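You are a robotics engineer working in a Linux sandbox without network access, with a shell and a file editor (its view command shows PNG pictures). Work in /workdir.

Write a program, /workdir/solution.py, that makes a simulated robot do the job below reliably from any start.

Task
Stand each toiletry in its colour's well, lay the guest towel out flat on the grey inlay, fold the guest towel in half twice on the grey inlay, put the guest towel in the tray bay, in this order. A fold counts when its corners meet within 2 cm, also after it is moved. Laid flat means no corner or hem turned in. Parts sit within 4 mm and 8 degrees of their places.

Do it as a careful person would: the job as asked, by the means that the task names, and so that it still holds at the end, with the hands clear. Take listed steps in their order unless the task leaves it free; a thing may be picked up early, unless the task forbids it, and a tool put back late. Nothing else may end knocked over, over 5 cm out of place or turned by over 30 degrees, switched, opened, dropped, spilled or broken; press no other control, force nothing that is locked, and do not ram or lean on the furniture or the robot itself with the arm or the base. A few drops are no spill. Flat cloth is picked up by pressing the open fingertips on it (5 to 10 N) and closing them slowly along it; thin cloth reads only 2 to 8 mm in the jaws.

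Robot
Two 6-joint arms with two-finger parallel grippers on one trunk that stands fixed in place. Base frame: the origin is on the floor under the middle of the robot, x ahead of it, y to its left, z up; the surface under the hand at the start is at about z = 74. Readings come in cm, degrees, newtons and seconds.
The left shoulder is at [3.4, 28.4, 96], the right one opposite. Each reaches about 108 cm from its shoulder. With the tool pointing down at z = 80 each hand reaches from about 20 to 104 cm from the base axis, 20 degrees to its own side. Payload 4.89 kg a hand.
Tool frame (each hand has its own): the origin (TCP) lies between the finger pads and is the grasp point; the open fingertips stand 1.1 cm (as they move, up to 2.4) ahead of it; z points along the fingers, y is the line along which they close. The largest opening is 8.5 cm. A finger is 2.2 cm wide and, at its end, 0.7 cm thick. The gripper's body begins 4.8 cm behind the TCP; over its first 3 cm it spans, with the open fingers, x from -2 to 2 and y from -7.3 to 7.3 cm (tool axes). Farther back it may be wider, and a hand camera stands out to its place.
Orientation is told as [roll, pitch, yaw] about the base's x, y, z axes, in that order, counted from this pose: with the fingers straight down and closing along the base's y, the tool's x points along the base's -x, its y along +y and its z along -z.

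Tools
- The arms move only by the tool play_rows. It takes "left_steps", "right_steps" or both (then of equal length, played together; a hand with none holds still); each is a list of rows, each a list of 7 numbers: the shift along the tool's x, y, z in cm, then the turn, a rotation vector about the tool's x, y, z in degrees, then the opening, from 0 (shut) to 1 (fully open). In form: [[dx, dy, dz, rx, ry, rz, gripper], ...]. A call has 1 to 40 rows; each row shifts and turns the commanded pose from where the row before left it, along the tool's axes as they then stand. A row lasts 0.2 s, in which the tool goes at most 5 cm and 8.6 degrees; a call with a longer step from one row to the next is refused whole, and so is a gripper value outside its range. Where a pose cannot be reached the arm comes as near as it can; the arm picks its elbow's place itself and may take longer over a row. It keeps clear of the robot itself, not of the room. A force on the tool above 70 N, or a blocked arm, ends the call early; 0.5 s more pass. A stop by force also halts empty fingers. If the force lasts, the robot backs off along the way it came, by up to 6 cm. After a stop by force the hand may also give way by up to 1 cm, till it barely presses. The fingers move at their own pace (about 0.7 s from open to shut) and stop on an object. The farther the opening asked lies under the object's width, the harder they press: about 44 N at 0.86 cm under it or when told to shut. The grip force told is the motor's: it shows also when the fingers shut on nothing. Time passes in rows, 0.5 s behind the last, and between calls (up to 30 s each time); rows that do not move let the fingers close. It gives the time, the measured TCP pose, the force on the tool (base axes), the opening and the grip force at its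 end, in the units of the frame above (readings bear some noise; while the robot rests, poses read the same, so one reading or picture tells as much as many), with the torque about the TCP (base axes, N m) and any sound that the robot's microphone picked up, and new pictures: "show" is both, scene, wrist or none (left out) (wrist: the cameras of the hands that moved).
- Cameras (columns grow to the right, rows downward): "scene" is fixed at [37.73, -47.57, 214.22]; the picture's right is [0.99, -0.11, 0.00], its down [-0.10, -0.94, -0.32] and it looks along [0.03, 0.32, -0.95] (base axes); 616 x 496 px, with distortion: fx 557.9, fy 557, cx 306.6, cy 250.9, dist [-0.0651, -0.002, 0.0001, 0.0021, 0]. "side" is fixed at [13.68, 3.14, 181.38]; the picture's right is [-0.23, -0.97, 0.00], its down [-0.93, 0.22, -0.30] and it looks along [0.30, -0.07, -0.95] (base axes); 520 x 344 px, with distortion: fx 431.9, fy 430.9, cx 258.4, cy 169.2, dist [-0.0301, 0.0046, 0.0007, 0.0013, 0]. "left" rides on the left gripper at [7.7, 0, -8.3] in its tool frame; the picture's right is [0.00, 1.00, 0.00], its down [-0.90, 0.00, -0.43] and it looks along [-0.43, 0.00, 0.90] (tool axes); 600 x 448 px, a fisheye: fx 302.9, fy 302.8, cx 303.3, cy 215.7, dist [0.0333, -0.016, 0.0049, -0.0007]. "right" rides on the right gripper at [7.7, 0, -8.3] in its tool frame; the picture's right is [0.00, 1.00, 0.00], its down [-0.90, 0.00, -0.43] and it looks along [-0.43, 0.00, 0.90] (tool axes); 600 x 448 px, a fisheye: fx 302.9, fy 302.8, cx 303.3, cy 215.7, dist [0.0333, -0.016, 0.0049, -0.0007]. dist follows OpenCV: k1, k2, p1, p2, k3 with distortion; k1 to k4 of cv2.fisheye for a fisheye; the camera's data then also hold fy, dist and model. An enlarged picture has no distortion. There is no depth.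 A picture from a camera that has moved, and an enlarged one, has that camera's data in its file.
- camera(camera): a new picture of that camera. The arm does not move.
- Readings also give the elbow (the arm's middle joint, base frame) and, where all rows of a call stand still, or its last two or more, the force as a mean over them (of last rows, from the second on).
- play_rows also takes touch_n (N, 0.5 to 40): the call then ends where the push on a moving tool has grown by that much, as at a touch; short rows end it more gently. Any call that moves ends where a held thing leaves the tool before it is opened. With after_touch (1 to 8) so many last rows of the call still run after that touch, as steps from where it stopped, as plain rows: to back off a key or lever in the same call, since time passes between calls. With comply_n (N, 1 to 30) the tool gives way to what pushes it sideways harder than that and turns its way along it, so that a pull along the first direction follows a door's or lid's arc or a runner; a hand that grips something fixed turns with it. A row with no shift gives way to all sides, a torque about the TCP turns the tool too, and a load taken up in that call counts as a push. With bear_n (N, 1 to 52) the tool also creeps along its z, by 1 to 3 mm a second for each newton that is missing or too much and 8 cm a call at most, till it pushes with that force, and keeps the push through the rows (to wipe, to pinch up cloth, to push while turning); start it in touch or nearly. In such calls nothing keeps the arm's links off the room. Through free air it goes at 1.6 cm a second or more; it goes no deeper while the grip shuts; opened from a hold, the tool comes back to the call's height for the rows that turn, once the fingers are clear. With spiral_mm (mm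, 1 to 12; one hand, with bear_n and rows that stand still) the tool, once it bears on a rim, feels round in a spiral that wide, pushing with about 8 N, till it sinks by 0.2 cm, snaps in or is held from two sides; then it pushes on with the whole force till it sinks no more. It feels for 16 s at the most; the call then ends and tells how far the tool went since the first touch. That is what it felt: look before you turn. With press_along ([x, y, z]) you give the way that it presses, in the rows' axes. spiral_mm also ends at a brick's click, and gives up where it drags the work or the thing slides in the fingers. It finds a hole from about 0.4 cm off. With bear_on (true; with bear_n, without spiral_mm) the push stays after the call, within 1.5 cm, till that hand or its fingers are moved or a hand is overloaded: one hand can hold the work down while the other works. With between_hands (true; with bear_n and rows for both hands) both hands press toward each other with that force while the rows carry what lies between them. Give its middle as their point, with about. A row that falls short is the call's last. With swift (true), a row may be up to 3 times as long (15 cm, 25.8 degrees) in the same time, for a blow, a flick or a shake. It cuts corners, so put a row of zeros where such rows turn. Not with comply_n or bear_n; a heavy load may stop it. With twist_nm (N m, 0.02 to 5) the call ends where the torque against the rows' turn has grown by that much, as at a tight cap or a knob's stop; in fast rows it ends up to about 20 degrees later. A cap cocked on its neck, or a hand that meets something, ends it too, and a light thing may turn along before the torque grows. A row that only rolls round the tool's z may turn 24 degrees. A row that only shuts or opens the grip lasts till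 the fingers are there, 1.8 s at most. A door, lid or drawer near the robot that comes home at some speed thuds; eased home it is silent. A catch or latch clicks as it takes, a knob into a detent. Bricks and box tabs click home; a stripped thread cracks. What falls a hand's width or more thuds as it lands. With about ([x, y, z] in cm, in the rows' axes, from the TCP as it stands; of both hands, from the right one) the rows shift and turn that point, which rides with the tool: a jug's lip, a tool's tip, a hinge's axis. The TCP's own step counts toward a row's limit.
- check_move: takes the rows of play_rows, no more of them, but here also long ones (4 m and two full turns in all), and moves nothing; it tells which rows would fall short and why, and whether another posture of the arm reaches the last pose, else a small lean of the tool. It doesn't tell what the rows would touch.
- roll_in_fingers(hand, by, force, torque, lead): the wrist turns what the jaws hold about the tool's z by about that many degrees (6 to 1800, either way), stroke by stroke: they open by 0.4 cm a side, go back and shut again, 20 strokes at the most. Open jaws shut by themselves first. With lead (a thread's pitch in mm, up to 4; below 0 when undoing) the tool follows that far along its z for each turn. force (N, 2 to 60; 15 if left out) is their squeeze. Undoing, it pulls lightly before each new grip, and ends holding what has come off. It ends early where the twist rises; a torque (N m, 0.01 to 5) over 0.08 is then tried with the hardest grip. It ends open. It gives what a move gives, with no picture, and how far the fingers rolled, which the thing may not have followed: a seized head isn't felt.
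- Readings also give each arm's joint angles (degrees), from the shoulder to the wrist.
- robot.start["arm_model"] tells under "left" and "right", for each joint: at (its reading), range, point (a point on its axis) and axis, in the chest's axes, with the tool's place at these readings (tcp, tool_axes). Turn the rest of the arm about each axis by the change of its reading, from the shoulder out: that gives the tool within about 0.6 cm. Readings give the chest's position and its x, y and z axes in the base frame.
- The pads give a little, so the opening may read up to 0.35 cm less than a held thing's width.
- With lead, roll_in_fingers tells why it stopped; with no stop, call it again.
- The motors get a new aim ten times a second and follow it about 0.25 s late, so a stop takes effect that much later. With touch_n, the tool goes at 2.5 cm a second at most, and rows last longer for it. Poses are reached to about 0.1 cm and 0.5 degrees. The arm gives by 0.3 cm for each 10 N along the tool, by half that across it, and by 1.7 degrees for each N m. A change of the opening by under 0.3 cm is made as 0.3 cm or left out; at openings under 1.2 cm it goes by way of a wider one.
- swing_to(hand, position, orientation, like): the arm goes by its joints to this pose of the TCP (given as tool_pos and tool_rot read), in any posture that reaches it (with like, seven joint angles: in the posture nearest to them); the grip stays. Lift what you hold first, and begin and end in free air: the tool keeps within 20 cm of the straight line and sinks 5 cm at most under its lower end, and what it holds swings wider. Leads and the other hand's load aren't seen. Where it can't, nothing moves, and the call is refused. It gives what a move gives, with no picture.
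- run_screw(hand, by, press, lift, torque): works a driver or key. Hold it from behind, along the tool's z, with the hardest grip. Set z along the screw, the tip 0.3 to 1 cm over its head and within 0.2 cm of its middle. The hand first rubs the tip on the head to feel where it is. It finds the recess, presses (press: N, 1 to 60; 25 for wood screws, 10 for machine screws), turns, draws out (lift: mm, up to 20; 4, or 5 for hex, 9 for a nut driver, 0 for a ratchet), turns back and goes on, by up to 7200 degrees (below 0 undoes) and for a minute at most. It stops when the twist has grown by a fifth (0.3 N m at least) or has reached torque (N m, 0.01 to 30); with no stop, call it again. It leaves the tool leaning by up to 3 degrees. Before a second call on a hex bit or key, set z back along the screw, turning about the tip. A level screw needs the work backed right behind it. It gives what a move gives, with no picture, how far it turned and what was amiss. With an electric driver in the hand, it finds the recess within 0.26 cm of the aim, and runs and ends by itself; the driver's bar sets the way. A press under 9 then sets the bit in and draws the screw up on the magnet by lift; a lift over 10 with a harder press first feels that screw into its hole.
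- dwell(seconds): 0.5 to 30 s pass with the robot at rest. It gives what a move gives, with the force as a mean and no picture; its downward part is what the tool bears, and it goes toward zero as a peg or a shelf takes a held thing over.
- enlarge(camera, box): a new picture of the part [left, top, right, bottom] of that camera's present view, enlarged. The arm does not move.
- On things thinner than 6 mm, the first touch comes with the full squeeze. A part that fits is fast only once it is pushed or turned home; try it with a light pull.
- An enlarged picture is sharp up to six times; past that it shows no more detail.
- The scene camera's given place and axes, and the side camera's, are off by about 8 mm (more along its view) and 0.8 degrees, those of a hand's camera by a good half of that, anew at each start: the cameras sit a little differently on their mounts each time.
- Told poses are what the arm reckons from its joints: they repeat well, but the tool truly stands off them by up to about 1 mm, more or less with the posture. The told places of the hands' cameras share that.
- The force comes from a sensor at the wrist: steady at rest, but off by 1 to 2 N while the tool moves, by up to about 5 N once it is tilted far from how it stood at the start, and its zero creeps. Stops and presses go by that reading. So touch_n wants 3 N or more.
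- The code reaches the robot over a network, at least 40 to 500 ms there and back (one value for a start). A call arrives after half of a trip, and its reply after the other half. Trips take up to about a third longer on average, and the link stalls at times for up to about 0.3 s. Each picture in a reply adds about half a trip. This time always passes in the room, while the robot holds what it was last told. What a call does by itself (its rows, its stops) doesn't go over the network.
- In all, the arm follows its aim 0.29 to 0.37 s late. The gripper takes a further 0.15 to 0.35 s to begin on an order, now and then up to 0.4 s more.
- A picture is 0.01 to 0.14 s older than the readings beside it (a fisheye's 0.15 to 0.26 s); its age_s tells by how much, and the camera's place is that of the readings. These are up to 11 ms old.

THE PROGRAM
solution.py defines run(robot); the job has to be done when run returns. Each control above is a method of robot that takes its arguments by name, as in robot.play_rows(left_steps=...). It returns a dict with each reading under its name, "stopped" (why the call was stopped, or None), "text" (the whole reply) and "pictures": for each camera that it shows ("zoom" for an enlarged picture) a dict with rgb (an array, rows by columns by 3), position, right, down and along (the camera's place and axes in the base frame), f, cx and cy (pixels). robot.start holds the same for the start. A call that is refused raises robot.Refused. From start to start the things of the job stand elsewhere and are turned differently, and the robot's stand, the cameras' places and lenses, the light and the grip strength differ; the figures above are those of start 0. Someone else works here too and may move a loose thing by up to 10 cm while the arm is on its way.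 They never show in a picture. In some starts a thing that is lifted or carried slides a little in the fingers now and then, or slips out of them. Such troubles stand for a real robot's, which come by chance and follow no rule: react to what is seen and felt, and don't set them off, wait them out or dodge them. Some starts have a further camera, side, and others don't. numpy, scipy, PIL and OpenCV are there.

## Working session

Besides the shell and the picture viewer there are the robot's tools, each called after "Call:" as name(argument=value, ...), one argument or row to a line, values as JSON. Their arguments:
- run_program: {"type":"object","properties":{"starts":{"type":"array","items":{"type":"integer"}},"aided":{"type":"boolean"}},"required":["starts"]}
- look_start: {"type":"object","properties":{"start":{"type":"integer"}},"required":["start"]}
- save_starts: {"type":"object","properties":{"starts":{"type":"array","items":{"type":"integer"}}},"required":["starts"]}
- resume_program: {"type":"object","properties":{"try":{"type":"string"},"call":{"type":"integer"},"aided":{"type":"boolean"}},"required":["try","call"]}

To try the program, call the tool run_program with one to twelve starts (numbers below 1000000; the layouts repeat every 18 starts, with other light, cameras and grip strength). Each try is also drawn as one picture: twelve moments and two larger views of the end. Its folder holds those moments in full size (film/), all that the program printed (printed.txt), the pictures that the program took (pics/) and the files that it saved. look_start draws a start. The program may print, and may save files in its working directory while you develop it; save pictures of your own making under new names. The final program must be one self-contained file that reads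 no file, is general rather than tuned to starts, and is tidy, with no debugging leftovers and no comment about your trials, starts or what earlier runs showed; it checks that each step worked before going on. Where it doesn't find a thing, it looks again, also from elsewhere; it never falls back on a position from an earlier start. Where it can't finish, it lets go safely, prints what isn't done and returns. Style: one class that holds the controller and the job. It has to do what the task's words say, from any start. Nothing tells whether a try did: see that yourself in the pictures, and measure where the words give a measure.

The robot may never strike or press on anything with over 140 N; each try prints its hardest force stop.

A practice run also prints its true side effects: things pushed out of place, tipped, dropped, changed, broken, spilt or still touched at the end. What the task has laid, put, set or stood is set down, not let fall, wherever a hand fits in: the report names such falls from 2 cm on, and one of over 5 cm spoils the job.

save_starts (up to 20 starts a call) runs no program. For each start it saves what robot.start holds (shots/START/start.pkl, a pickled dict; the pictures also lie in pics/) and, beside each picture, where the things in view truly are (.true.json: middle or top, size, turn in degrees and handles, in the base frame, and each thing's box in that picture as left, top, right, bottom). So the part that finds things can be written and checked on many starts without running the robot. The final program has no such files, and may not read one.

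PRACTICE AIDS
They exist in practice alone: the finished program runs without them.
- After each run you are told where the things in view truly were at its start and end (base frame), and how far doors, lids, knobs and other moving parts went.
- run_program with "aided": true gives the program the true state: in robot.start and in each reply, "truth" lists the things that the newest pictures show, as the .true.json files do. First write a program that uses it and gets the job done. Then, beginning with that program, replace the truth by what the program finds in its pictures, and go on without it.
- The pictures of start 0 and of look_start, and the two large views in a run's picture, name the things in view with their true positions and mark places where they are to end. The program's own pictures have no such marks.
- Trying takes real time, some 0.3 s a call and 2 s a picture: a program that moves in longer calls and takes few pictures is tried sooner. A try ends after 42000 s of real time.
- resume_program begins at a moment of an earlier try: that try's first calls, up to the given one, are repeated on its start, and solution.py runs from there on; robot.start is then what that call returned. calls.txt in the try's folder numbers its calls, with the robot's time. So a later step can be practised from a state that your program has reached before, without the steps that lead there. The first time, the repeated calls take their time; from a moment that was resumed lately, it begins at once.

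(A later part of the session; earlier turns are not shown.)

```bash
cd /workdir/dev; cat mk.sh; cat w_dev.py; cat w_a.py
```

```text
#!/bin/bash
# mk.sh X [RUN CALL]: RUN = folder whose calibration is embedded for resume_program
cd /workdir; cat dev/p[0-9]_*.py dev/w_dev.py dev/w_$1.py > solution.py
python3 - "$2" "$3" <<'PY' >> solution.py
import sys,pickle,glob,base64
if sys.argv[1]:
    d=pickle.load(open(sorted(glob.glob('/workdir/runs/%s/v*.pkl'%sys.argv[1]))[-1],'rb'))
    d={k:d[k] for k in ('origin','mount','grey','state','arm','board') if k in d}; d['call']=int(sys.argv[2])
    print('STATE =',base64.b64encode(pickle.dumps(d)))
else: print('STATE = None')
PY
python3 -c "import solution"; date


import pickle, time, traceback, builtins, base64
np.set_printoptions(precision=2, suppress=True, linewidth=250)
def print(*a):
    with open('log.txt', 'a') as f: builtins.print(*a, file=f)
def f1(x, n=1): return ','.join(('%.*f' % (n, v)) for v in np.ravel(x))
NAMES={'green':'lip balm pot','yellow':'sun lotion flask','purple':'bath salts jar','pink':'hand cream flask','blue':'mouthwash flask','orange':'bath oil flask'}
MAXLAYS = 5
class Dev(Housekeeper):
    n = 0; T = {}; calls = 0; t0 = time.time(); fails = 0
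    def where(self):
        return '>'.join([f.name for f in traceback.extract_stack()[:-2] if hasattr(Housekeeper, f.name) and f.name not in ('attempt', 'move', 'play') and f.lineno < Dev.where.__code__.co_firstlineno][-3:])
    def look(self, hand):
        r = self.robot.camera(camera=hand); p = r['pictures'][hand]; self.calls += 1
        for t in r.get('truth') or []: self.T[t['name']] = t
        self.n += 1
        pickle.dump(dict(hand=hand, pic={k: x for k, x in p.items() if k != 'rgb'}, png=cv2.imencode('.png', p['rgb'])[1], reading={k: x for k, x in self.reading.items() if k != 'pictures'}, origin=self.origin, mount=self.mount_error, grey=self.grey, truth=r.get('truth'), arm=self.robot.start['arm_model'], where=self.where(),
                         state=dict(tray=self.tray, seated=self.seated), board=np.packbits(self.board)), open('v%03d.pkl' % self.n, 'wb'))
        tw = [t for t in r.get('truth') or [] if t['name'] == 'guest towel']
        print('  #%d V%d' % (self.calls, self.n), hand, self.where())
        if tw and len(self.seated) == 6: self.true_towel(tw[0])
        return self.view_of(hand, p)
    def true_towel(self, t, tag=''):
        C = np.array(t['own_corners']) - self.origin; s = 'TRUE %s %s top %.1f open %s' % (tag, ' | '.join(f1(c) for c in C), t['top_z'] - 74, t['lies_open'])
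        if s != getattr(self, 'lasts', ''): print(s, {k: x for k, x in t.items() if k not in ('name', 'centre', 'top_z', 'own_corners', 'lies_open', 'corners', 'box')} or '')
        self.lasts = s; return C
    def scene(self, tag=''):
        r = self.robot.camera(camera='scene'); self.calls += 1; self.n += 1
        cv2.imwrite('s%03d.png' % self.n, r['pictures']['scene']['rgb'][..., ::-1]); print('  #%d S%d' % (self.calls, self.n), tag)
        tw = [t for t in r.get('truth') or [] if t['name'] == 'guest towel']
        if tw: return self.true_towel(tw[0], tag)
    def play(self, rows, **o):
        s = super().play(rows, **o); self.calls += (len(next(iter(rows.values()))) + 39) // 40
        print('  #%d t%.0f' % (self.calls, self.reading['t']), self.where(), *['%s %s/%s F%s w%.2f/%.0f' % (h[0].upper(), f1(self.pose(h)[0]), f1(self.coordinates(h, *self.pose(h))[3:], 0), f1(self.force(h), 0), self.width(h), self.reading[h + '_finger_force']) for h in rows], (s or '')[:90], *[l for l in self.reading['text'].splitlines() if 'sound' in l or 'spiral' in l or 'felt' in l or 'heard' in l or 'short' in l or 'reach' in l])
        return s
    def err(self, b):
        t = self.T.get(NAMES[b.name])
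        return '' if not t else 'err %s tilt %s/%.0f' % (f1(b.foot + b.axis * TOILETRIES[b.name].height / 2 + self.origin - t['centre'], 2), t.get('tilt'), np.degrees(np.arccos(min(b.axis[2], 1))))
    def survey(self):
        super().survey()
        print('SURVEY tray', self.tray, sorted(self.seated), *['%s %s' % (n, self.err(b)) for n, b in self.bottles.items() if n not in self.seated], 'real %.0f' % (time.time() - self.t0))
    def take(self, plan, *a):
        print('TAKE', plan.hand, plan.bottle, '->', plan.goal.foot, plan.goal.axis, 'cost %.1f' % plan.cost, plan.slack)
        super().take(plan, *a); print('TOOK', self.err(self.carried(plan.hand)))
    def glimpse(self, hand):
        g = super().glimpse(hand); print('GLIMPSE', g - self.held[hand].foot, self.err(self.carried(hand))); return g
    def let_go(self, hand):
        b = self.carried(hand); print('LETGO', b.name, b.foot, 'well', b.foot - self.well(b.name)); super().let_go(hand)
    def towel_corners(self):
        c = super().towel_corners(); print('SEEN area %.0f' % (self.towel.sum() * CELL ** 2), ' | '.join('%s %.0f f%.1f s%.1f' % (f1(k.tip), bearing(k.inward), k.flaw, k.short_hem_right) for k in c)); return c
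    def squared(self, corners, *a):
        q = super().squared(corners, *a)
        tips = np.array([max((corner.tip for corner in corners), key=way.dot) for way in rectangle([0, 0], 1)]); shape = map_polygon(tips)
        print('SQUARED', bool(q), 'sides', f1(span(tips, np.roll(tips, -1, axis=0))), 'out %.1f in %.1f' % (distance_from(shape)[self.towel].max(), distance_from(~shape)[~self.towel].max())); return q
    def release(self, *a):
        if len(self.seated) == 6: print('TIPS', *[f1(self.fingertips(k)) for k in HANDS])
        super().release(*a)
    lays = 0
    def lay_out(self, c):
        self.lays += 1; assert self.lays <= MAXLAYS; super().lay_out(c)
    def tension(self):
        t = super().tension(); print('TENSION %.1f at %.1f' % (t, span(self.pose('left')[0], self.pose('right')[0]))); return t
    def attempt(self, step, *a, **o):
        ok = super().attempt(step, *a, **o)
        if not ok: self.fails += 1; print('FAILED', step.__name__)
        return ok
def run(robot):
    h = Dev(robot); ok = None
    if STATE and robot.start['t'] > 1:
        d = pickle.loads(base64.b64decode(STATE)); robot.start['arm_model'] = d['arm']
        if 'left_tool_pos' not in robot.start: raise SystemExit('resume at a move')
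        h.origin, h.mount_error, h.grey, h.tray = d['origin'], d['mount'], d['grey'], d['state']['tray']
        if 'board' in d: h.board = np.unpackbits(d['board'])[:h.board.size].reshape(MAP_SHAPE) > 0
        h.seated = set(TOILETRIES); h.bottles = {n: Bottle(n, h.well(n), UP) for n in h.seated}; h.calls = d['call']
        h.opening = {k: 0 if h.reading[k + '_finger_force'] > 5 else min(h.width(k), OPEN) for k in HANDS}
    try: ok = main(h)
    except Exception: print(traceback.format_exc()); builtins.print(traceback.format_exc()[-200:])
    builtins.print(ok, 'fails', h.fails, 'real %.0f' % (time.time() - h.t0))
MAXLAYS = 6
def main(h):
    if not h.seated:
        h.calibrate(30)
        if not h.stand_toiletries(): return 'bottles'
    h.fold_and_stow()
    h.stand_aside('left'); h.look_from(right=(-1, -38, 25, 0, 20)); h.look_from(right=OVER_WELLS); print('END'); return True
```

```bash
cd /workdir/dev; cat p3_towel.py
```

```text
    # ---------------------------------------------------------------- seeing the towel

    def see_towel(self, views, height=0.5):
        """Maps the towel: its pink, joined across the white stripes."""
        rgb, seen = self.top_view(views, height)
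        pink = grown(grown((self.likeness(rgb, TOWEL_COLOUR) > 0.5) & seen, -0.25), 0.25)
        self.towel = ndimage.binary_fill_holes(largest_part(grown(grown(pink, 1.5), -1.5)))
        self.stripes = self.towel & ~pink & seen & (rgb.min(axis=-1) > 0.7)

    def outline(self):
        """The towel's outline, anticlockwise, with a point for each cell's length."""
        require(self.towel.sum() * CELL ** 2 > 30, "the towel is not in sight")
        cells = cv2.findContours(np.uint8(self.towel), cv2.RETR_EXTERNAL, cv2.CHAIN_APPROX_NONE)[0][0]
        points = ndimage.gaussian_filter1d(from_cells(cells[:, 0, ::-1]), 1, axis=0, mode="wrap")
        along = np.cumsum(span(points, np.roll(points, 1, axis=0)))
        return np.transpose([np.interp(np.arange(0, along[-1], CELL), along, values, period=along[-1])
                             for values in points.T])

    def towel_corners(self):
        """The outline's corners. A true corner that lies flat has a flaw below 1."""
        outline, corners = self.outline(), []
        back, ahead = (np.roll(outline, cells, axis=0) - outline for cells in (20, -20))
        angles = (bearing(back.T) - bearing(ahead.T)) % 360
        for index in np.flatnonzero((angles == ndimage.minimum_filter1d(angles, 41, mode="wrap"))
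                                    & (angles < 135)):
            peak = outline[index]
            hems = [outline.take(index + way * np.arange(8, 36), axis=0, mode="wrap") for way in (1, -1)]
            right, left = (unit(hem[14:].mean(axis=0) - hem[:14].mean(axis=0)) for hem in hems)
            angle = (bearing(left) - bearing(right)) % 360
            reach = np.linalg.lstsq(np.c_[right, -left], np.mean(hems[1] - hems[0], axis=0), rcond=None)[0]
            tip = hems[0].mean(axis=0) + reach[0] * right
            flaw = max(span(tip, peak) / 0.9, abs(angle - 90) / 18)
            inward = unit(back[index] + ahead[index])
            corners.append(Corner(tip if span(tip, peak) < 2.2 and abs(angle - 90) < 18 else peak, inward, (right, left), flaw,
                                  self.stripe_lean(peak, inward)))
        require(corners, "the towel shows no corner")
        return corners

    def stripe_lean(self, tip, inward):
        """Near 1 if a stripe runs along the hem on the right of a corner, near -1 if on its left."""
        points = self.map_points[self.stripes & (span(self.map_points, tip) < 6)]
        if len(points) * CELL ** 2 < 2:
            return 0.0
        return np.corrcoef(points @ inward, points @ [inward[1], -inward[0]])[0, 1]

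    def inspect_towel(self, height=0.5):
        self.see_towel(self.look_from(left=(0, 13, 31, -90, 2), right=(0, -13, 31, 90, 2)), height)
        return self.towel_corners()

    def squared(self, corners, style, slack=0.0):
        """The four corners, if the towel lies on the inlay as the rectangle it should be, else None."""
        corners = [max(corners, key=lambda corner: way @ corner.tip) for way in rectangle([0, 0], 1)]
        tips = np.array([corner.tip for corner in corners])
        shape, play = map_polygon(tips), style.play + slack
        ragged = self.towel & ~grown(shape, play) | grown(shape, -play) & ~self.towel
        sides = span(tips, np.roll(tips, -1, axis=0))
        turned_in = style.layers == 1 and max(corner.flaw for corner in corners) > play
        if (ragged.any() or turned_in or np.abs(sides - np.tile(style.size, 2)).max() > play
                or (np.abs(tips) > INLAY_HALF + slack).any()):
            return None
        return Quad(*tips)

    # ---------------------------------------------------------------- handling cloth

    def fingertips(self, hand):
        place, axes = self.pose(hand)
        return place + tip_ahead(0) * axes[:, 2]

    def spacing(self):
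        return span(*map(self.fingertips, HANDS))

    def fingertips_at(self, hand, point, axes):
        """The pose with the shut fingers' tips at a point, turned as far as the arm's reach needs."""
        arm = self.arm(hand, point, axes)
        axes = axes @ turn(UP, arm.roll - np.clip(arm.roll, -168, 168))
        for angle in range(0, 45, 2):
            leaning = turn(turn(UP, arm.heading)[:, 1], -angle) @ axes
            place = point - tip_ahead(0) * leaning[:, 2]
            if self.arm(hand, place, leaning).stretch < 80:
                break
        return place, leaning

    def pinch(self, grasps, opening=HEM_OPENING, layers=1):
        """Presses the fingertips on the cloth and shuts them, the inner finger keeping its place."""
        self.opening.update(dict.fromkeys(grasps, opening))
        widths = np.linspace(opening, 0.5 * max(layers - 2, 0), 11)
        goals, rows = {}, {}
        for hand, (spot, axes, inward, self.slant[hand]) in grasps.items():
            closing = axes[:, 1] * np.sign(axes[:2, 1] @ inward) / 2
            height = max(LAYER * layers - opening * closing[2], (opening + 1.4) * closing[2]) + 1.0
            between = raised(spot - opening * closing[:2], map_value(self.ground(), spot) + height)
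            goals[hand] = self.fingertips_at(hand, between, axes)
            stride = (widths[0] - widths[1]) * closing * [1, 1, -1] @ goals[hand][1]
            rows[hand] = ([[0] * 6 + [opening]] * 8
                          + [[*stride, 0, 0, 0, width] for width in widths[1:]] + [[0] * 7] * 4)
        self.travel(goals)
        self.opening.update(dict.fromkeys(grasps, 0))
        self.play(rows, bear_n=PINCH_FORCE)
        self.check_hold(grasps, layers)

    def holds_cloth(self, hand, layers=1):
        return self.opening[hand] == 0 and self.width(hand) > 0.24 * layers - 0.1

    def check_hold(self, hands=HANDS, layers=1):
        for hand in hands:
            require(self.holds_cloth(hand, layers), f"the {hand} hand has no good hold of the towel")

    def can_pinch(self, grasp):
        """Whether both fingers find level ground, within reach and clear of the wells and walls."""
        soles = placed([*grasp.spot, bearing(grasp.inward)],
                       rectangle([-HEM_OPENING / 2, 0], [HEM_OPENING / 2 + 1.4, 1.4]))
        x, y = soles.T
        return (FRONT_EDGE - 2 < x.min() and x.max() < 32 and self.tray[1] < y.min() and y.max() < 33
                and np.ptp(self.ground()[map_polygon(soles)]) < 0.3)

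    @staticmethod
    def cloth_grasp(spot, inward, along, lean):
        """A grasp that shuts inward, the outer finger lower. The cloth is to be pulled along."""
        across = np.cross(raised(inward, 0), UP)
        yaw = bearing(across if across[:2] @ along > 0 else -across)
        return Grasp(spot, turn(across, lean) @ attitude(yaw), inward, wrap(yaw - bearing(along)))

    def corner_grasp(self, corner, toward=None):
        """Takes a flat corner across its long hem, any other across its tip. None if there is no room."""
        if toward is None:
            toward = corner.tip + corner.hems[int(corner.short_hem_right > 0)]
        along, inward = sorted(corner.hems, key=lambda hem: hem @ (corner.tip - toward))
        lean = self.chance.uniform(7, 12)
        grasps = [self.cloth_grasp(corner.tip + inset * along + HEM_DEPTH * inward, inward, along, lean)
                  for inset in (1.5, 2.2, 3.0) if corner.flaw < CLEAN]
        grasps.append(self.cloth_grasp(corner.tip + TIP_DEPTH * corner.inward, corner.inward, along, lean))
        return next(filter(self.can_pinch, grasps), None)

    def release(self, hands, opening=4.0, onward=(0, 0)):
        """Lets go of cloth, stroking it onward as the fingers rise."""
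        self.grip(hands, opening, rows=3)
        way = [{hand: self.fingertips_at(hand, self.fingertips(hand) + raised(by, lift), self.pose(hand)[1])
                for hand in hands} for by, lift in ((0.4 * np.array(onward), 1.5), (onward, 7))]
        if not self.attempt(self.move, *way, speed=7):
            self.shift(hands, [-2, 0, 6], speed=7)

    def abreast(self, x, z, spacing):
        """Poses of both hands, side by side over what the board leaves free of the inlay."""
        room = self.map_points[self.board][:, 1].min(initial=INLAY_HALF[1])
        middle = max((room - INLAY_HALF[1]) / 2, -1.8)
        return {hand: self.fingertips_at(hand, np.array([x, middle + side * spacing / 2, z]),
                                         attitude(self.slant[hand] - 90 * side))
                for hand, side in SIDE.items()}

    def tension(self):
        self.rest()
        way = unit(self.pose("left")[0] - self.pose("right")[0])
        return (self.force("right") - self.force("left")) @ way / 2

    def stretch(self, z):
        """Holds the towel up and parts the hands till it is taut. Returns their spacing."""
        spacing = np.clip(self.spacing() - 3, 20, 38)
        self.move(self.abreast(-8, z, spacing), smooth=5)
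        slack, pull = self.tension(), 0
        while spacing < TOWEL_LONG and pull < 2:
            spacing += 1.5 if pull < 0.6 else 0.6
            self.move(self.abreast(-8, z, spacing), speed=5, smooth=1)
            pull = self.tension() - slack
        self.check_hold()
        return spacing - np.interp(pull, [3, 8], [0, 0.7])

    def drag_over_edge(self, z, spacing, end):
        """Hangs the towel in front of the table and draws it up over the edge, which trails it flat."""
        way = [(FRONT_EDGE - 5, z), (FRONT_EDGE - 5, z - 18), (0, 6), (end, 1.0)]
        poses = [self.abreast(*point, spacing) for point in way]
        self.move(*poses[:2], smooth=5)
        self.move(*poses[2:], speed=15, smooth=3)
        self.check_hold()

    def trail_out(self, hand):
        """Hangs the towel from one hand and trails it sideways over the inlay."""
        def at(y, z, yaw, pitch):
            return {hand: ([-6, y * SIDE[hand], z],
                           attitude(yaw * SIDE[hand], pitch) @ turn(UP, -self.slant[hand]))}

        self.move({hand: self.fingertips_at(hand, self.fingertips(hand) + 9 * UP, self.pose(hand)[1])},
                  at(-7, 56, -60, -25), speed=20, smooth=6)
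        self.move(at(9, 46, -75, -10), at(26, 31, -90, 0), speed=15, smooth=6)
        self.check_hold([hand])

    def hand_over(self, hand):
        """Leaves the towel to the other hand."""
        self.grip([hand], 4.0)
        self.shift([hand], 5 * UP)
        self.stand_aside(hand)

    def put_towel_down(self):
        """Ends a step that went wrong with the towel on the inlay and both hands free."""
        aloft = [hand for hand in HANDS if self.holds_cloth(hand) and self.fingertips(hand)[2] > 4]
        for hand in aloft[:1]:
            self.hand_over(OTHER[hand])
            self.trail_out(hand)
            self.move({hand: ([6, 18 * SIDE[hand], 5], self.pose(hand)[1])}, speed=12)
        self.release([hand for hand in HANDS if self.opening[hand] == 0])

    # ---------------------------------------------------------------- spreading the towel

    def first_corner(self, corners):
        """The corner most likely to be a true and free one, else any place to take the towel by."""
        middle = self.map_points[self.towel].mean(axis=0)
        corners = sorted(corners, key=lambda c: c.flaw - span(c.tip, middle + [1.5, 0])
                         - 3 * abs(c.short_hem_right) - self.variety * self.chance.random())
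        for spot in sorted(self.map_points[grown(self.towel, -2)][::40], key=np.linalg.norm):
            corners.append(Corner(spot, CIRCLE[0], CIRCLE[[-3, 3]], np.inf, 0))
        corner = next(filter(self.corner_grasp, corners), None)
        require(corner, "the towel is out of reach")
        return corner

    def take_corner(self, hand, station, near, reach, toward=None):
        """Looks from a station for the corner nearest to a place, and pinches it up."""
        for _ in range(3):
            self.see_towel(self.look_from(**{hand: station}))
            corner = min(self.towel_corners(), key=lambda corner: span(corner.tip, near))
            grasp = self.corner_grasp(corner, toward)
            require(grasp and span(corner.tip, near) < reach, "the towel shows no corner to take")
            if self.attempt(self.pinch, {hand: grasp}):
                return corner
            self.release([hand])
        raise RuntimeError("the towel's corner cannot be pinched up")

    def unfold(self, corners):
        """From any heap to a hold on both corners of a long hem, by way of the diagonal."""
        corner = self.first_corner(corners)
        self.variety += 2
        hand = "left" if corner.tip[1] > -20 else "right"
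        self.stand_aside(OTHER[hand])
        self.pinch({hand: self.corner_grasp(corner)})
        for _ in range(4):
            side = SIDE[hand]
            self.trail_out(hand)
            end = self.take_corner(OTHER[hand], (-6, -side, 20, 90 * side, 5), (-6, -40 * side), 56)
            spacing = self.stretch(30)
            if spacing > TOWEL_LONG - 1:
                break
            self.hand_over(hand)
            hand, corner = OTHER[hand], end
        else:
            raise RuntimeError("the towel's opposite corners were not found")

        self.drag_over_edge(30, spacing, 12)
        hand = "left" if corner.short_hem_right + end.short_hem_right / 2 > -0.1 else "right"
        side = SIDE[hand]
        self.release([hand])
        self.take_corner(hand, (-3, 10 * side, 20, 0, 10), (-13, 11 * side), 9,
                         toward=self.fingertips(OTHER[hand])[:2])

    def long_hem(self, corners):
        """Grasps for both hands at the two corners of a long hem, the nearer hem first, or None."""
        flat = [corner for corner in corners if corner.flaw < 2 * CLEAN]
        pairs = [(left, right) for left, right in product(flat, flat)
                 if left.tip[1] - right.tip[1] > 30 and 39 < span(left.tip, right.tip) < TOWEL_LONG + 1.5
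                 and left.short_hem_right * right.short_hem_right < -0.3]
        for left, right in sorted(pairs, key=lambda pair: pair[0].tip[0] + pair[1].tip[0]):
            grasps = {"left": self.corner_grasp(left, right.tip), "right": self.corner_grasp(right, left.tip)}
            if all(grasps.values()):
                return grasps
        return None

    def lay_out(self, corners):
        """Takes the towel by the corners of a long hem and lays it on the inlay."""
        grasps = self.long_hem(corners)
        if grasps and self.relays < 4:
            self.pinch(grasps)
            self.relays += 1
        else:
            self.relays = 0
            self.unfold(corners)
        self.drag_over_edge(35, self.stretch(35), 10)
        self.release(HANDS, 2.8, (4, 0))

    def spread_towel(self):
        for lays in range(12):
            corners = self.inspect_towel()
            if self.squared(corners, FIRST_FOLD, np.clip(0.15 * (lays - 2), 0, 0.6)):
                return
            if not self.attempt(self.lay_out, corners):
                self.free_hands()
        raise RuntimeError("the towel does not come to lie flat")

    # ---------------------------------------------------------------- folding and stowing

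    @staticmethod
    def edge(start, end):
        """The frame of an edge: its start and its heading."""
        return np.array([*start, bearing(end - start)])

    def edge_grasps(self, edge, length, style, depth, lean):
        """Both hands' grasps at an edge, the left one near its start. Depth and lean count leftward."""
        tilt = turn(UP, edge[2]) @ turn([1, 0, 0], lean)
        return {hand: Grasp(placed(edge, [along, depth]), tilt @ attitude(0, -SIDE[hand] * style.splay),
                            depth * tilt[:2, 1], 0)
                for hand, along in zip(HANDS, (style.inset, style.inset + length))}

    def take_edge(self, style):
        """Pinches up one edge of the towel with both hands. Returns where its corners lay."""
        for more_lean in (0, 4, 7):
            quad = self.squared(self.inspect_towel(0.2 + 0.33 * style.layers), style, 0.9)
            require(quad, "the towel does not lie square on the inlay")
            start, end = (getattr(quad, name) for name in style.edge)
            grasps = self.edge_grasps(self.edge(start, end), span(start, end) - 2 * style.inset,
                                      style, style.depth, style.lean + np.sign(style.lean) * more_lean)
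            if self.attempt(self.pinch, grasps, style.opening, style.layers):
                return quad
            self.release(HANDS, style.opening)
        raise RuntimeError("the towel's edge cannot be pinched up")

    def lead_edge(self, style, length, *stages, speed=12):
        """Leads the held edge through stages, each an edge's frame, a depth, a height and a lean."""
        self.move(*({hand: self.fingertips_at(hand, raised(grasp.spot, height), grasp.axes)
                     for hand, grasp in self.edge_grasps(edge, length, style, depth, lean).items()}
                    for edge, depth, height, lean in stages), speed=speed, smooth=3)
        self.check_hold()

    def fold(self, style, onto, overhang, shift, end_lean):
        """Lays one edge on the opposite one. The hem falls open by the overhang beyond the fingers."""
        def stage(share, height):
            return (source + share * (target - source), style.depth - share * (style.depth + overhang),
                    height, style.lean + share * (end_lean - style.lean))

        quad = self.take_edge(style)
        length = self.spacing()
        ends = [getattr(quad, name) for name in onto]
        source, target = self.edge(*(getattr(quad, name) for name in style.edge)), self.edge(*ends)
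        way = span(source[:2], target[:2]) - 2 * abs(style.depth)
        self.lead_edge(style, length, stage(0.1, 0.1 * way + 0.8), stage(0.45, 0.42 * way + 1),
                       stage(0.6, 0.42 * way + 1))
        self.see_towel([self.look(hand) for hand in HANDS], 0.2 + 0.33 * style.layers)
        seen = [corner.tip for corner in self.towel_corners() if corner.flaw < 1.5]
        ends = [next((tip for tip in seen if span(tip, end) < 2.5), end) for end in ends]
        target = self.edge(*ends)
        target[:2] = placed(target, [shift, 0])
        height = 0.6 + style.layers
        self.lead_edge(style, length, stage(0.97, height + 2.5), stage(1, height))
        self.release(HANDS, 2.5, 5 * unit(target[:2] - source[:2]))

    def stow(self):
        """Hangs the folded towel from its crease, turns it and trails it into the bay."""
        style = CARRY
        require(self.find_tray(self.look_from(right=OVER_WELLS)[0]), "the tray is not in sight")
        quad = self.take_edge(style)
        length = self.spacing() - 0.2
        width = (span(quad.far_left, quad.near_left) + span(quad.far_right, quad.near_right)) / 2
        hanging = width + style.depth
        source = self.edge(quad.far_left, quad.far_right)
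        bay = np.array([*placed(self.tray, [-TOWEL_LONG / 4, BAY_Y + width / 2]), self.tray[2]])
        self.lead_edge(style, length, (source, style.depth - 2, 6, style.lean),
                       *((source + share * (bay - source), 4 - width, hanging + 8, style.lean)
                         for share in np.linspace(0, 1, 7)))
        self.check_hold(layers=3)
        self.lead_edge(style, length, *((bay, depth, TRAY_FLOOR + height, style.lean) for depth, height in (
            (-width, hanging + 4), (-width, hanging), (style.depth - 1, 4.5), (style.depth, 2.2))), speed=8)
        self.release(HANDS, style.opening, (0, 2.5))

    def fold_and_stow(self):
        self.spread_towel()
        self.fold(FIRST_FOLD, ("near_left", "far_left"), overhang=2.6, shift=-0.8, end_lean=0)
        self.fold(SECOND_FOLD, ("near_left", "near_right"), overhang=-2.7, shift=0, end_lean=25)
        self.stow()
```

```bash
cd /workdir/dev; cat p2_bottles.py
```

```text
    # ---------------------------------------------------------------- planning grasps

    def obstacles(self, but=None):
        """The height of all that is in the way, but for one bottle that is to be handled."""
        heap = np.minimum(distance_from(~self.towel), HEAP_HEIGHT)
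        if but is not None:
            away = span(self.map_points, self.middle(but)[:2])
            heap = np.minimum(heap, 0.7 * np.maximum(away - 5, 0))
        heights = np.maximum(self.ground(), np.float32(heap))
        for bottle in self.bottles.values():
            if but is None or bottle.name != but.name:
                for rings in self.bottle_rings(bottle):
                    heights = np.maximum(heights, np.float32(map_polygon(rings) * rings[..., 2].max()))
        return heights

    @staticmethod
    def widened(heights):
        """The obstacles with ever wider margins around them, by margin."""
        return {cells * CELL: cv2.dilate(heights, cv2.getStructuringElement(
            cv2.MORPH_ELLIPSE, (2 * cells + 1,) * 2)) for cells in (0, 1, 2, 4, 6)}

    def strain(self, hand, place, axes):
        """How awkward a pose is for the arm: without end if out of reach or too near a wall."""
        arm = self.arm(hand, place, axes)
        if (not 24 < arm.stretch < 80 or abs(arm.bend) > 55 or abs(arm.roll) > 160 or arm.wall < 7.2
                or arm.housings[:, 2].min() < 13 or (SIDE[hand] * arm.housings[:, 1]).min() < -18):
            return np.inf
        lean = np.degrees(np.arccos(np.clip(-axes[2, 2], -1, 1)))
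        return ((arm.roll / 150) ** 2 + (lean / 50) ** 2 + (arm.bend / 60) ** 2
                + 0.15 * max(10 - arm.wall, 0) + 0.1 * max(arm.stretch - 74, 0))

    def best_pose(self, hand, held, goal, margins, slack):
        """The cheapest pose that brings a bottle, held so in the tool frame, to a goal."""
        shape = self.gripper_shape(2 * TOILETRIES[goal.name].radius + slack)
        points = np.vstack([shape.reshape(-1, 3), CAMERA_BOX])
        headroom = np.interp(points[:, 2], [-8, -2.5, -1.5], [1.2, 0.7, 0.15])
        if goal.axis[2] > 0.95:
            closings = [unit(np.cross(goal.axis, way)) for way in raised(CIRCLE, 0)]
        else:
            level = unit(np.cross(goal.axis, UP))
            closings = [turn(goal.axis, roll) @ level for roll in (0, 180, 12, -12, 168, -168)]
        grasp = np.array([np.cross([0, 1, 0], held.axis), [0, 1, 0], held.axis])
        best = (np.inf, None)
        for closing in closings:
            axes = np.column_stack([np.cross(closing, goal.axis), closing, goal.axis]) @ grasp
            place = goal.foot - axes @ held.foot
            cost = self.strain(hand, place, axes) + 3 * abs(closing[2])
            if cost < best[0]:
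                body = place + points @ axes.T
                room = [margin for margin, heights in margins.items()
                        if (body[:, 2] - headroom > map_value(heights, body)).all()]
                cost += 0.8 / (max(room) + 0.15) if room else np.inf
                if cost < best[0]:
                    best = (cost, (place, axes))
        return best

    @staticmethod
    def hold(bottle, tilt, higher=0.0):
        """A bottle in the tool frame, when the fingers meet its axis at this tilt."""
        kind = TOILETRIES[bottle.name]
        shoulder = kind.height - CAP_HEIGHT
        axis = turn([0, 1, 0], -tilt) @ -UP
        pads = (tip_ahead(2 * kind.radius) - 1.1) * UP
        pad_depth = 0.3 + higher + 1.1 * np.abs(axis).sum()
        if bottle.axis[2] > 0.95:
            level = max(shoulder - 0.9 + higher, TRAY_TOP - TRAY_FLOOR + pad_depth)
            return Bottle(bottle.name, pads - level * axis, axis)
        below = unit(UP - axis * axis[2]) * max(pad_depth - kind.radius, 0)
        return Bottle(bottle.name, pads + below - (shoulder / 2 + 0.3) * axis, axis)

    def plan_transfer(self, hand, bottle, goal, tilts):
        """The cheapest way to take a bottle and put it at a goal with one grasp, or None."""
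        margins = self.widened(self.obstacles(but=bottle))
        best = None
        for (slack, higher), tilt in product(((1.8, 0.0), (1.0, 0.0), (1.0, 0.5)), tilts):
            held = self.hold(bottle, tilt, higher)
            cost, take = self.best_pose(hand, held, bottle, margins, slack)
            cost += 2 / slack + 2 * higher
            if cost < (best.cost if best else np.inf):
                more, put = self.best_pose(hand, held, goal, margins, RELEASE_SLACK)
                if cost + more < (best.cost if best else np.inf):
                    best = SimpleNamespace(cost=cost + more, hand=hand, bottle=bottle, goal=goal,
                                           held=held, take=take, put=put, slack=slack)
        return best

    def relay_spots(self, bottle):
        """Free places on the inlay that both hands reach, the best first."""
        room = distance_from((self.obstacles(but=bottle) > 0.3) | self.clutter)
        spots = np.mgrid[-10:10:2.0, -18:14:2.0].reshape(2, -1).T
        merit = np.minimum(map_value(room, spots), 9) - 0.12 * span(spots, [-4, -14])
        chosen = []
        for spot in spots[np.argsort(-merit)]:
            if map_value(room, spot) > 4 and all(span(spot, other) > 7 for other in chosen):
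                chosen.append(spot)
        return [raised(spot, 0) for spot in chosen[:3]]

    def plan_for(self, bottle):
        """A bottle's next move: into its well, else upright on the inlay, else lying handier."""
        name, upright = bottle.name, bottle.axis[2] > 0.95
        hands = HANDS if bottle.foot[1] > -8 else HANDS[::-1]
        spots, choices = self.relay_spots(bottle), []
        if bottle.axis[2] > 0.995 and bottle.foot[1] < 16:
            choices.append(("right", Bottle(name, self.well(name), UP), range(-35, 1, 5)))
        tilts = range(-45, 46, 15) if upright else np.r_[-65:-24:5, 25:66:5]
        choices += [(hand, Bottle(name, spot, UP), tilts) for spot, hand in product(spots, hands)]
        if not upright:
            for spot, hand, heading in product(spots, hands, (150, -100, 100)):
                axis = turn(UP, heading * SIDE[hand])[:, 0]
                lying = Bottle(name, spot + TOILETRIES[name].radius * UP - 3 * axis, axis)
                choices.append((hand, lying, np.r_[-130:-49:10, 50:131:10]))
        plans = (self.plan_transfer(hand, bottle, goal, tilts) for hand, goal, tilts in choices)
        return next(filter(None, plans), None)

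    # ---------------------------------------------------------------- the toiletries

    def clear_level(self, hand, poses):
        """The lowest height of the TCP at which hand and load clear everything in these poses."""
        heights = cv2.dilate(self.obstacles(), np.ones((21, 21)))
        points = [self.gripper_shape(self.opening[hand]), self.gripper_shape(self.width(hand)), CAMERA_BOX]
        points += [self.bottle_rings(self.held[hand])] if self.held[hand] else []
        points = np.vstack([part.reshape(-1, 3) for part in points])
        body = np.vstack([raised(place, 0) + points @ axes.T for place, axes in poses])
        return (map_value(heights, body) + 1.5 - body[:, 2]).max()

    def travel(self, goals):
        """Takes hands to poses by way of a height that clears everything."""
        lifted, arrived = {}, {}
        for hand, goal in goals.items():
            start = self.pose(hand)
            ends = [self.coordinates(hand, *pose) for pose in (start, goal)]
            level = self.clear_level(hand, map(self.pose_at, np.linspace(*ends, 30)))
            lifted[hand] = (raised(start[0], max(start[0][2], level)), start[1])
            arrived[hand] = (raised(goal[0], max(goal[0][2], level)), goal[1])
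        self.move(lifted, lifted, arrived, arrived, goals)

    def look_from(self, **stations):
        """Views of the hands named, each from its station (x, y, z, yaw, pitch)."""
        self.opening.update(dict.fromkeys(stations, OPEN))
        self.travel({hand: (np.array(station[:3], float), attitude(*station[3:]))
                     for hand, station in stations.items()})
        return [self.look(hand) for hand in stations]

    def stands_in_well(self, name, views):
        """Whether a bottle's contours, colour and white cap show at its well, last from above."""
        bottle = self.trace_bottle(views[-1], Bottle(name, self.well(name), UP), np.eye(3)[:2])
        patches = self.patches(views, name, self.middle(bottle))
        if not patches or span(bottle.foot, self.well(name)) > 0.6:
            return False
        cap = self.sketch(patches[-1], self.bottle_rings(bottle)) == 4
        return patches[-1].white[cap].mean() > 0.25 and self.agreement(patches, bottle) > 0.12

    def survey(self):
        """Finds tray, towel, board and toiletries, looking farther afield for what is missing."""
        views = self.look_from(left=(-11, 16, 25, -90, 26), right=(-6, -24, 26, 0, 15))
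        views += self.look_from(left=(11, 16, 25, -90, 26), right=(9, -28, 22, 0, 15))
        views += self.look_from(right=OVER_WELLS)
        if not self.find_tray(views[-1]):
            views += self.look_from(right=(-1, -38, 30, 90, 15))
            require(self.find_tray(views[-1]), "the tray is not in sight")
        self.see_towel(views, 2)
        self.find_board(views)
        self.seated = {name for name in TOILETRIES if self.stands_in_well(name, views[3:])}
        self.bottles = {name: Bottle(name, self.well(name), UP) for name in self.seated}
        for station in (None, (-10, 14, 15), (12, 14, 15), (-10, 32, 15), (12, 32, 10), (20, 18, -5)):
            if station:
                x, y, pitch = station
                views += self.look_from(left=(x, y, 22, 0, pitch), right=(x, -y - 4, 22, 0, pitch))
            for name in TOILETRIES.keys() - self.bottles.keys():
                bottle = self.find_bottle(name, views)
                if bottle:
                    self.bottles[name] = bottle
            if len(self.bottles) == len(TOILETRIES):
                break
        self.clutter = self.unknown_things(views)

    def stand_aside(self, hand):
        if SIDE[hand] * self.arm(hand, *self.pose(hand)).housings[0, 1] < 30:
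            self.travel({hand: (np.array([-4, 33 * SIDE[hand], 26.0]), attitude())})

    def hover(self, bottle, place, axes, clearance):
        """The pose from which the fingers come straight down on both sides of a bottle."""
        rise = unit(UP - axes[:, 1] * axes[2, 1])
        return place + rise * (self.bottle_rings(bottle)[..., 2].max() + clearance - place[2]), axes

    def close_in(self, bottle):
        """Plans a bottle's next move, and refines it by a look from just above the grasp."""
        name = bottle.name
        for _ in range(3):
            plan = self.plan_for(bottle)
            require(plan, f"the {name} toiletry cannot be reached")
            self.stand_aside(OTHER[plan.hand])
            self.opening[plan.hand] = OPEN
            place, axes = self.hover(bottle, *plan.take, 4.0)
            place[2] = max(place[2], self.clear_level(plan.hand, [(place, axes)]))
            self.travel({plan.hand: (place, axes)})
            view = self.look(plan.hand)
            close = self.patches([view], name, self.middle(bottle))
            freedom = (np.eye(3)[:2], [] if bottle.axis[2] > 0.95 else [UP])
            seen = self.trace_bottle(view, self.fit_bottle(close, bottle, *freedom), *freedom)
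            require(self.agreement(close, seen) > 0.4, f"the {name} toiletry is not where it was")
            self.bottles[name] = seen
            if seen.axis @ bottle.axis > 0.98 and span(self.middle(seen), self.middle(bottle)) < 0.7:
                axes = Rotation.from_rotvec(np.cross(bottle.axis, seen.axis)).as_matrix() @ plan.take[1]
                plan.bottle, plan.take = seen, (seen.foot - axes @ plan.held.foot, axes)
                return plan
            bottle = seen
        raise RuntimeError(f"the {name} toiletry does not keep still")

    def take(self, plan):
        hand, bottle = plan.hand, plan.bottle
        width = 2 * TOILETRIES[bottle.name].radius
        self.grip([hand], width + plan.slack)
        self.move({hand: self.hover(bottle, *plan.take, 3.2)}, speed=6)
        touched = self.move({hand: plan.take}, speed=2.5, smooth=1, touch_n=7)
        require(not touched or span(self.pose(hand)[0], plan.take[0]) < 0.4, "the fingers met something")
        self.grip([hand], width - SQUEEZE, rows=3)
        self.rest()
        place, axes = self.pose(hand)
        self.held[hand] = Bottle(bottle.name, (bottle.foot - place) @ axes * [1, 0, 1],
                                 unit(bottle.axis @ axes * [1, 0, 1]))
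        del self.bottles[bottle.name]
        if not (-0.55 < self.width(hand) - width < 0.3 and self.reading[hand + "_finger_force"] > 8):
            self.let_go(hand)
            raise RuntimeError(f"the {bottle.name} toiletry is not in the fingers")

    def carried(self, hand):
        held, (place, axes) = self.held[hand], self.pose(hand)
        return Bottle(held.name, place + axes @ held.foot, axes @ held.axis)

    def glimpse(self, hand):
        """Where in the tool frame the held bottle's foot is seen."""
        place, axes = self.pose(hand)
        return (self.trace_bottle(self.look(hand), self.carried(hand), axes.T[::2]).foot - place) @ axes

    def aim(self, hand, goal, axes, above):
        """The pose near these axes that brings the held bottle this far above a goal."""
        held = self.held[hand]
        error = np.cross(axes @ held.axis, goal.axis)
        axes = turn(error, np.degrees(np.arctan2(span(error, 0), axes @ held.axis @ goal.axis))) @ axes
        return {hand: (goal.foot + above * UP - axes @ held.foot, axes)}

    def put(self, plan):
        """Carries the held bottle to its goal and sets it down by touch."""
        hand, goal, axes = plan.hand, plan.goal, plan.put[1]
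        if span(goal.foot, self.well(goal.name)) < 1:
            self.sink_into_well(hand, goal, axes)
        else:
            self.travel(self.aim(hand, goal, axes, 2.5))
            touched = self.move(self.aim(hand, goal, axes, -1.5), speed=1.3, smooth=1, touch_n=4)
            require(touched, f"the {goal.name} toiletry did not touch down")
        self.let_go(hand)

    def sink_into_well(self, hand, goal, axes):
        depth, before = TRAY_TOP - TRAY_FLOOR, self.glimpse(hand)
        self.travel(self.aim(hand, goal, axes, depth + 2.5))
        slide = self.glimpse(hand) - before
        if span(slide, 0) > 0.25:
            self.held[hand] = self.held[hand]._replace(foot=self.held[hand].foot + slide)
        self.move(self.aim(hand, goal, axes, depth + 0.6), speed=2.5, smooth=1, touch_n=5)
        self.move(self.aim(hand, goal, axes, depth + 0.4), self.aim(hand, goal, axes, -1.2),
                  speed=0.8, smooth=1, touch_n=4)
        for search in ({}, {"spiral_mm": 3}, {"spiral_mm": 8}):
            if self.carried(hand).foot[2] > TRAY_FLOOR + 0.7:
                self.play({hand: [[0] * 6 + [self.opening[hand]]] * 10}, bear_n=7,
                          press_along=list(-self.pose(hand)[1][2]), **search)
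        require(self.carried(hand).foot[2] < TRAY_FLOOR + 0.9,
                f"the {goal.name} toiletry does not enter its well")

    def let_go(self, hand):
        bottle = self.carried(hand)
        self.grip([hand], 2 * TOILETRIES[bottle.name].radius + RELEASE_SLACK, rows=3)
        self.held[hand] = None
        place, axes = self.hover(bottle, *self.pose(hand), 3.0)
        self.move({hand: (place, axes)}, {hand: (raised(place, 13), axes)}, speed=8, smooth=3)
        self.bottles[bottle.name] = bottle

    def lay_aside(self, hand):
        """Sets a held bottle down on a free place of the inlay."""
        if self.reading[hand + "_finger_force"] < 5:
            self.held[hand] = None
            return
        bottle, axes = self.carried(hand), self.pose(hand)[1]
        spot = [*self.relay_spots(bottle), np.zeros(3)][0]
        drop = bottle.foot[2] - self.bottle_rings(bottle)[..., 2].min()
        goal = Bottle(bottle.name, spot + drop * UP, bottle.axis)
        self.travel(self.aim(hand, goal, axes, 3))
        self.move(self.aim(hand, goal, axes, -2), speed=1.2, smooth=1, touch_n=4)
        self.let_go(hand)

    def attempt(self, step, *arguments, **options):
        """Runs a step. Tells whether it went through, and says why if not."""
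        try:
            step(*arguments, **options)
        except (RuntimeError, self.robot.Refused) as trouble:
            print(f"{step.__name__}: {trouble}")
            return False
        return True

    def free_hands(self):
        for hand in HANDS * 3:
            if self.held[hand]:
                self.attempt(self.lay_aside, hand)
            elif self.opening[hand] == 0:
                self.attempt(self.put_towel_down)

    def advance_a_toiletry(self):
        """Surveys the table and brings one toiletry, move by move, into its well."""
        self.survey()
        if len(self.seated) == len(TOILETRIES):
            return
        waiting = [name for name in reversed(TOILETRIES) if name in self.bottles.keys() - self.seated]
        waiting.sort(key=lambda name: self.setbacks[name] // 2)
        name = next((name for name in waiting if self.plan_for(self.bottles[name])), None)
        require(name, "no toiletry can be reached")
        self.setbacks[name] += 1
        bottle = self.bottles[name]
        for _ in range(3):
            plan = self.close_in(bottle)
            self.take(plan)
            self.put(plan)
            bottle = plan.goal
            if span(bottle.foot, self.well(name)) < 1:
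                self.seated.add(name)
                break

    def stand_toiletries(self):
        for _ in range(24):
            all_put = len(self.seated) == len(TOILETRIES)
            done = self.attempt(self.advance_a_toiletry)
            self.free_hands()
            if all_put and done and len(self.seated) == len(TOILETRIES):
                return True
        return False
```

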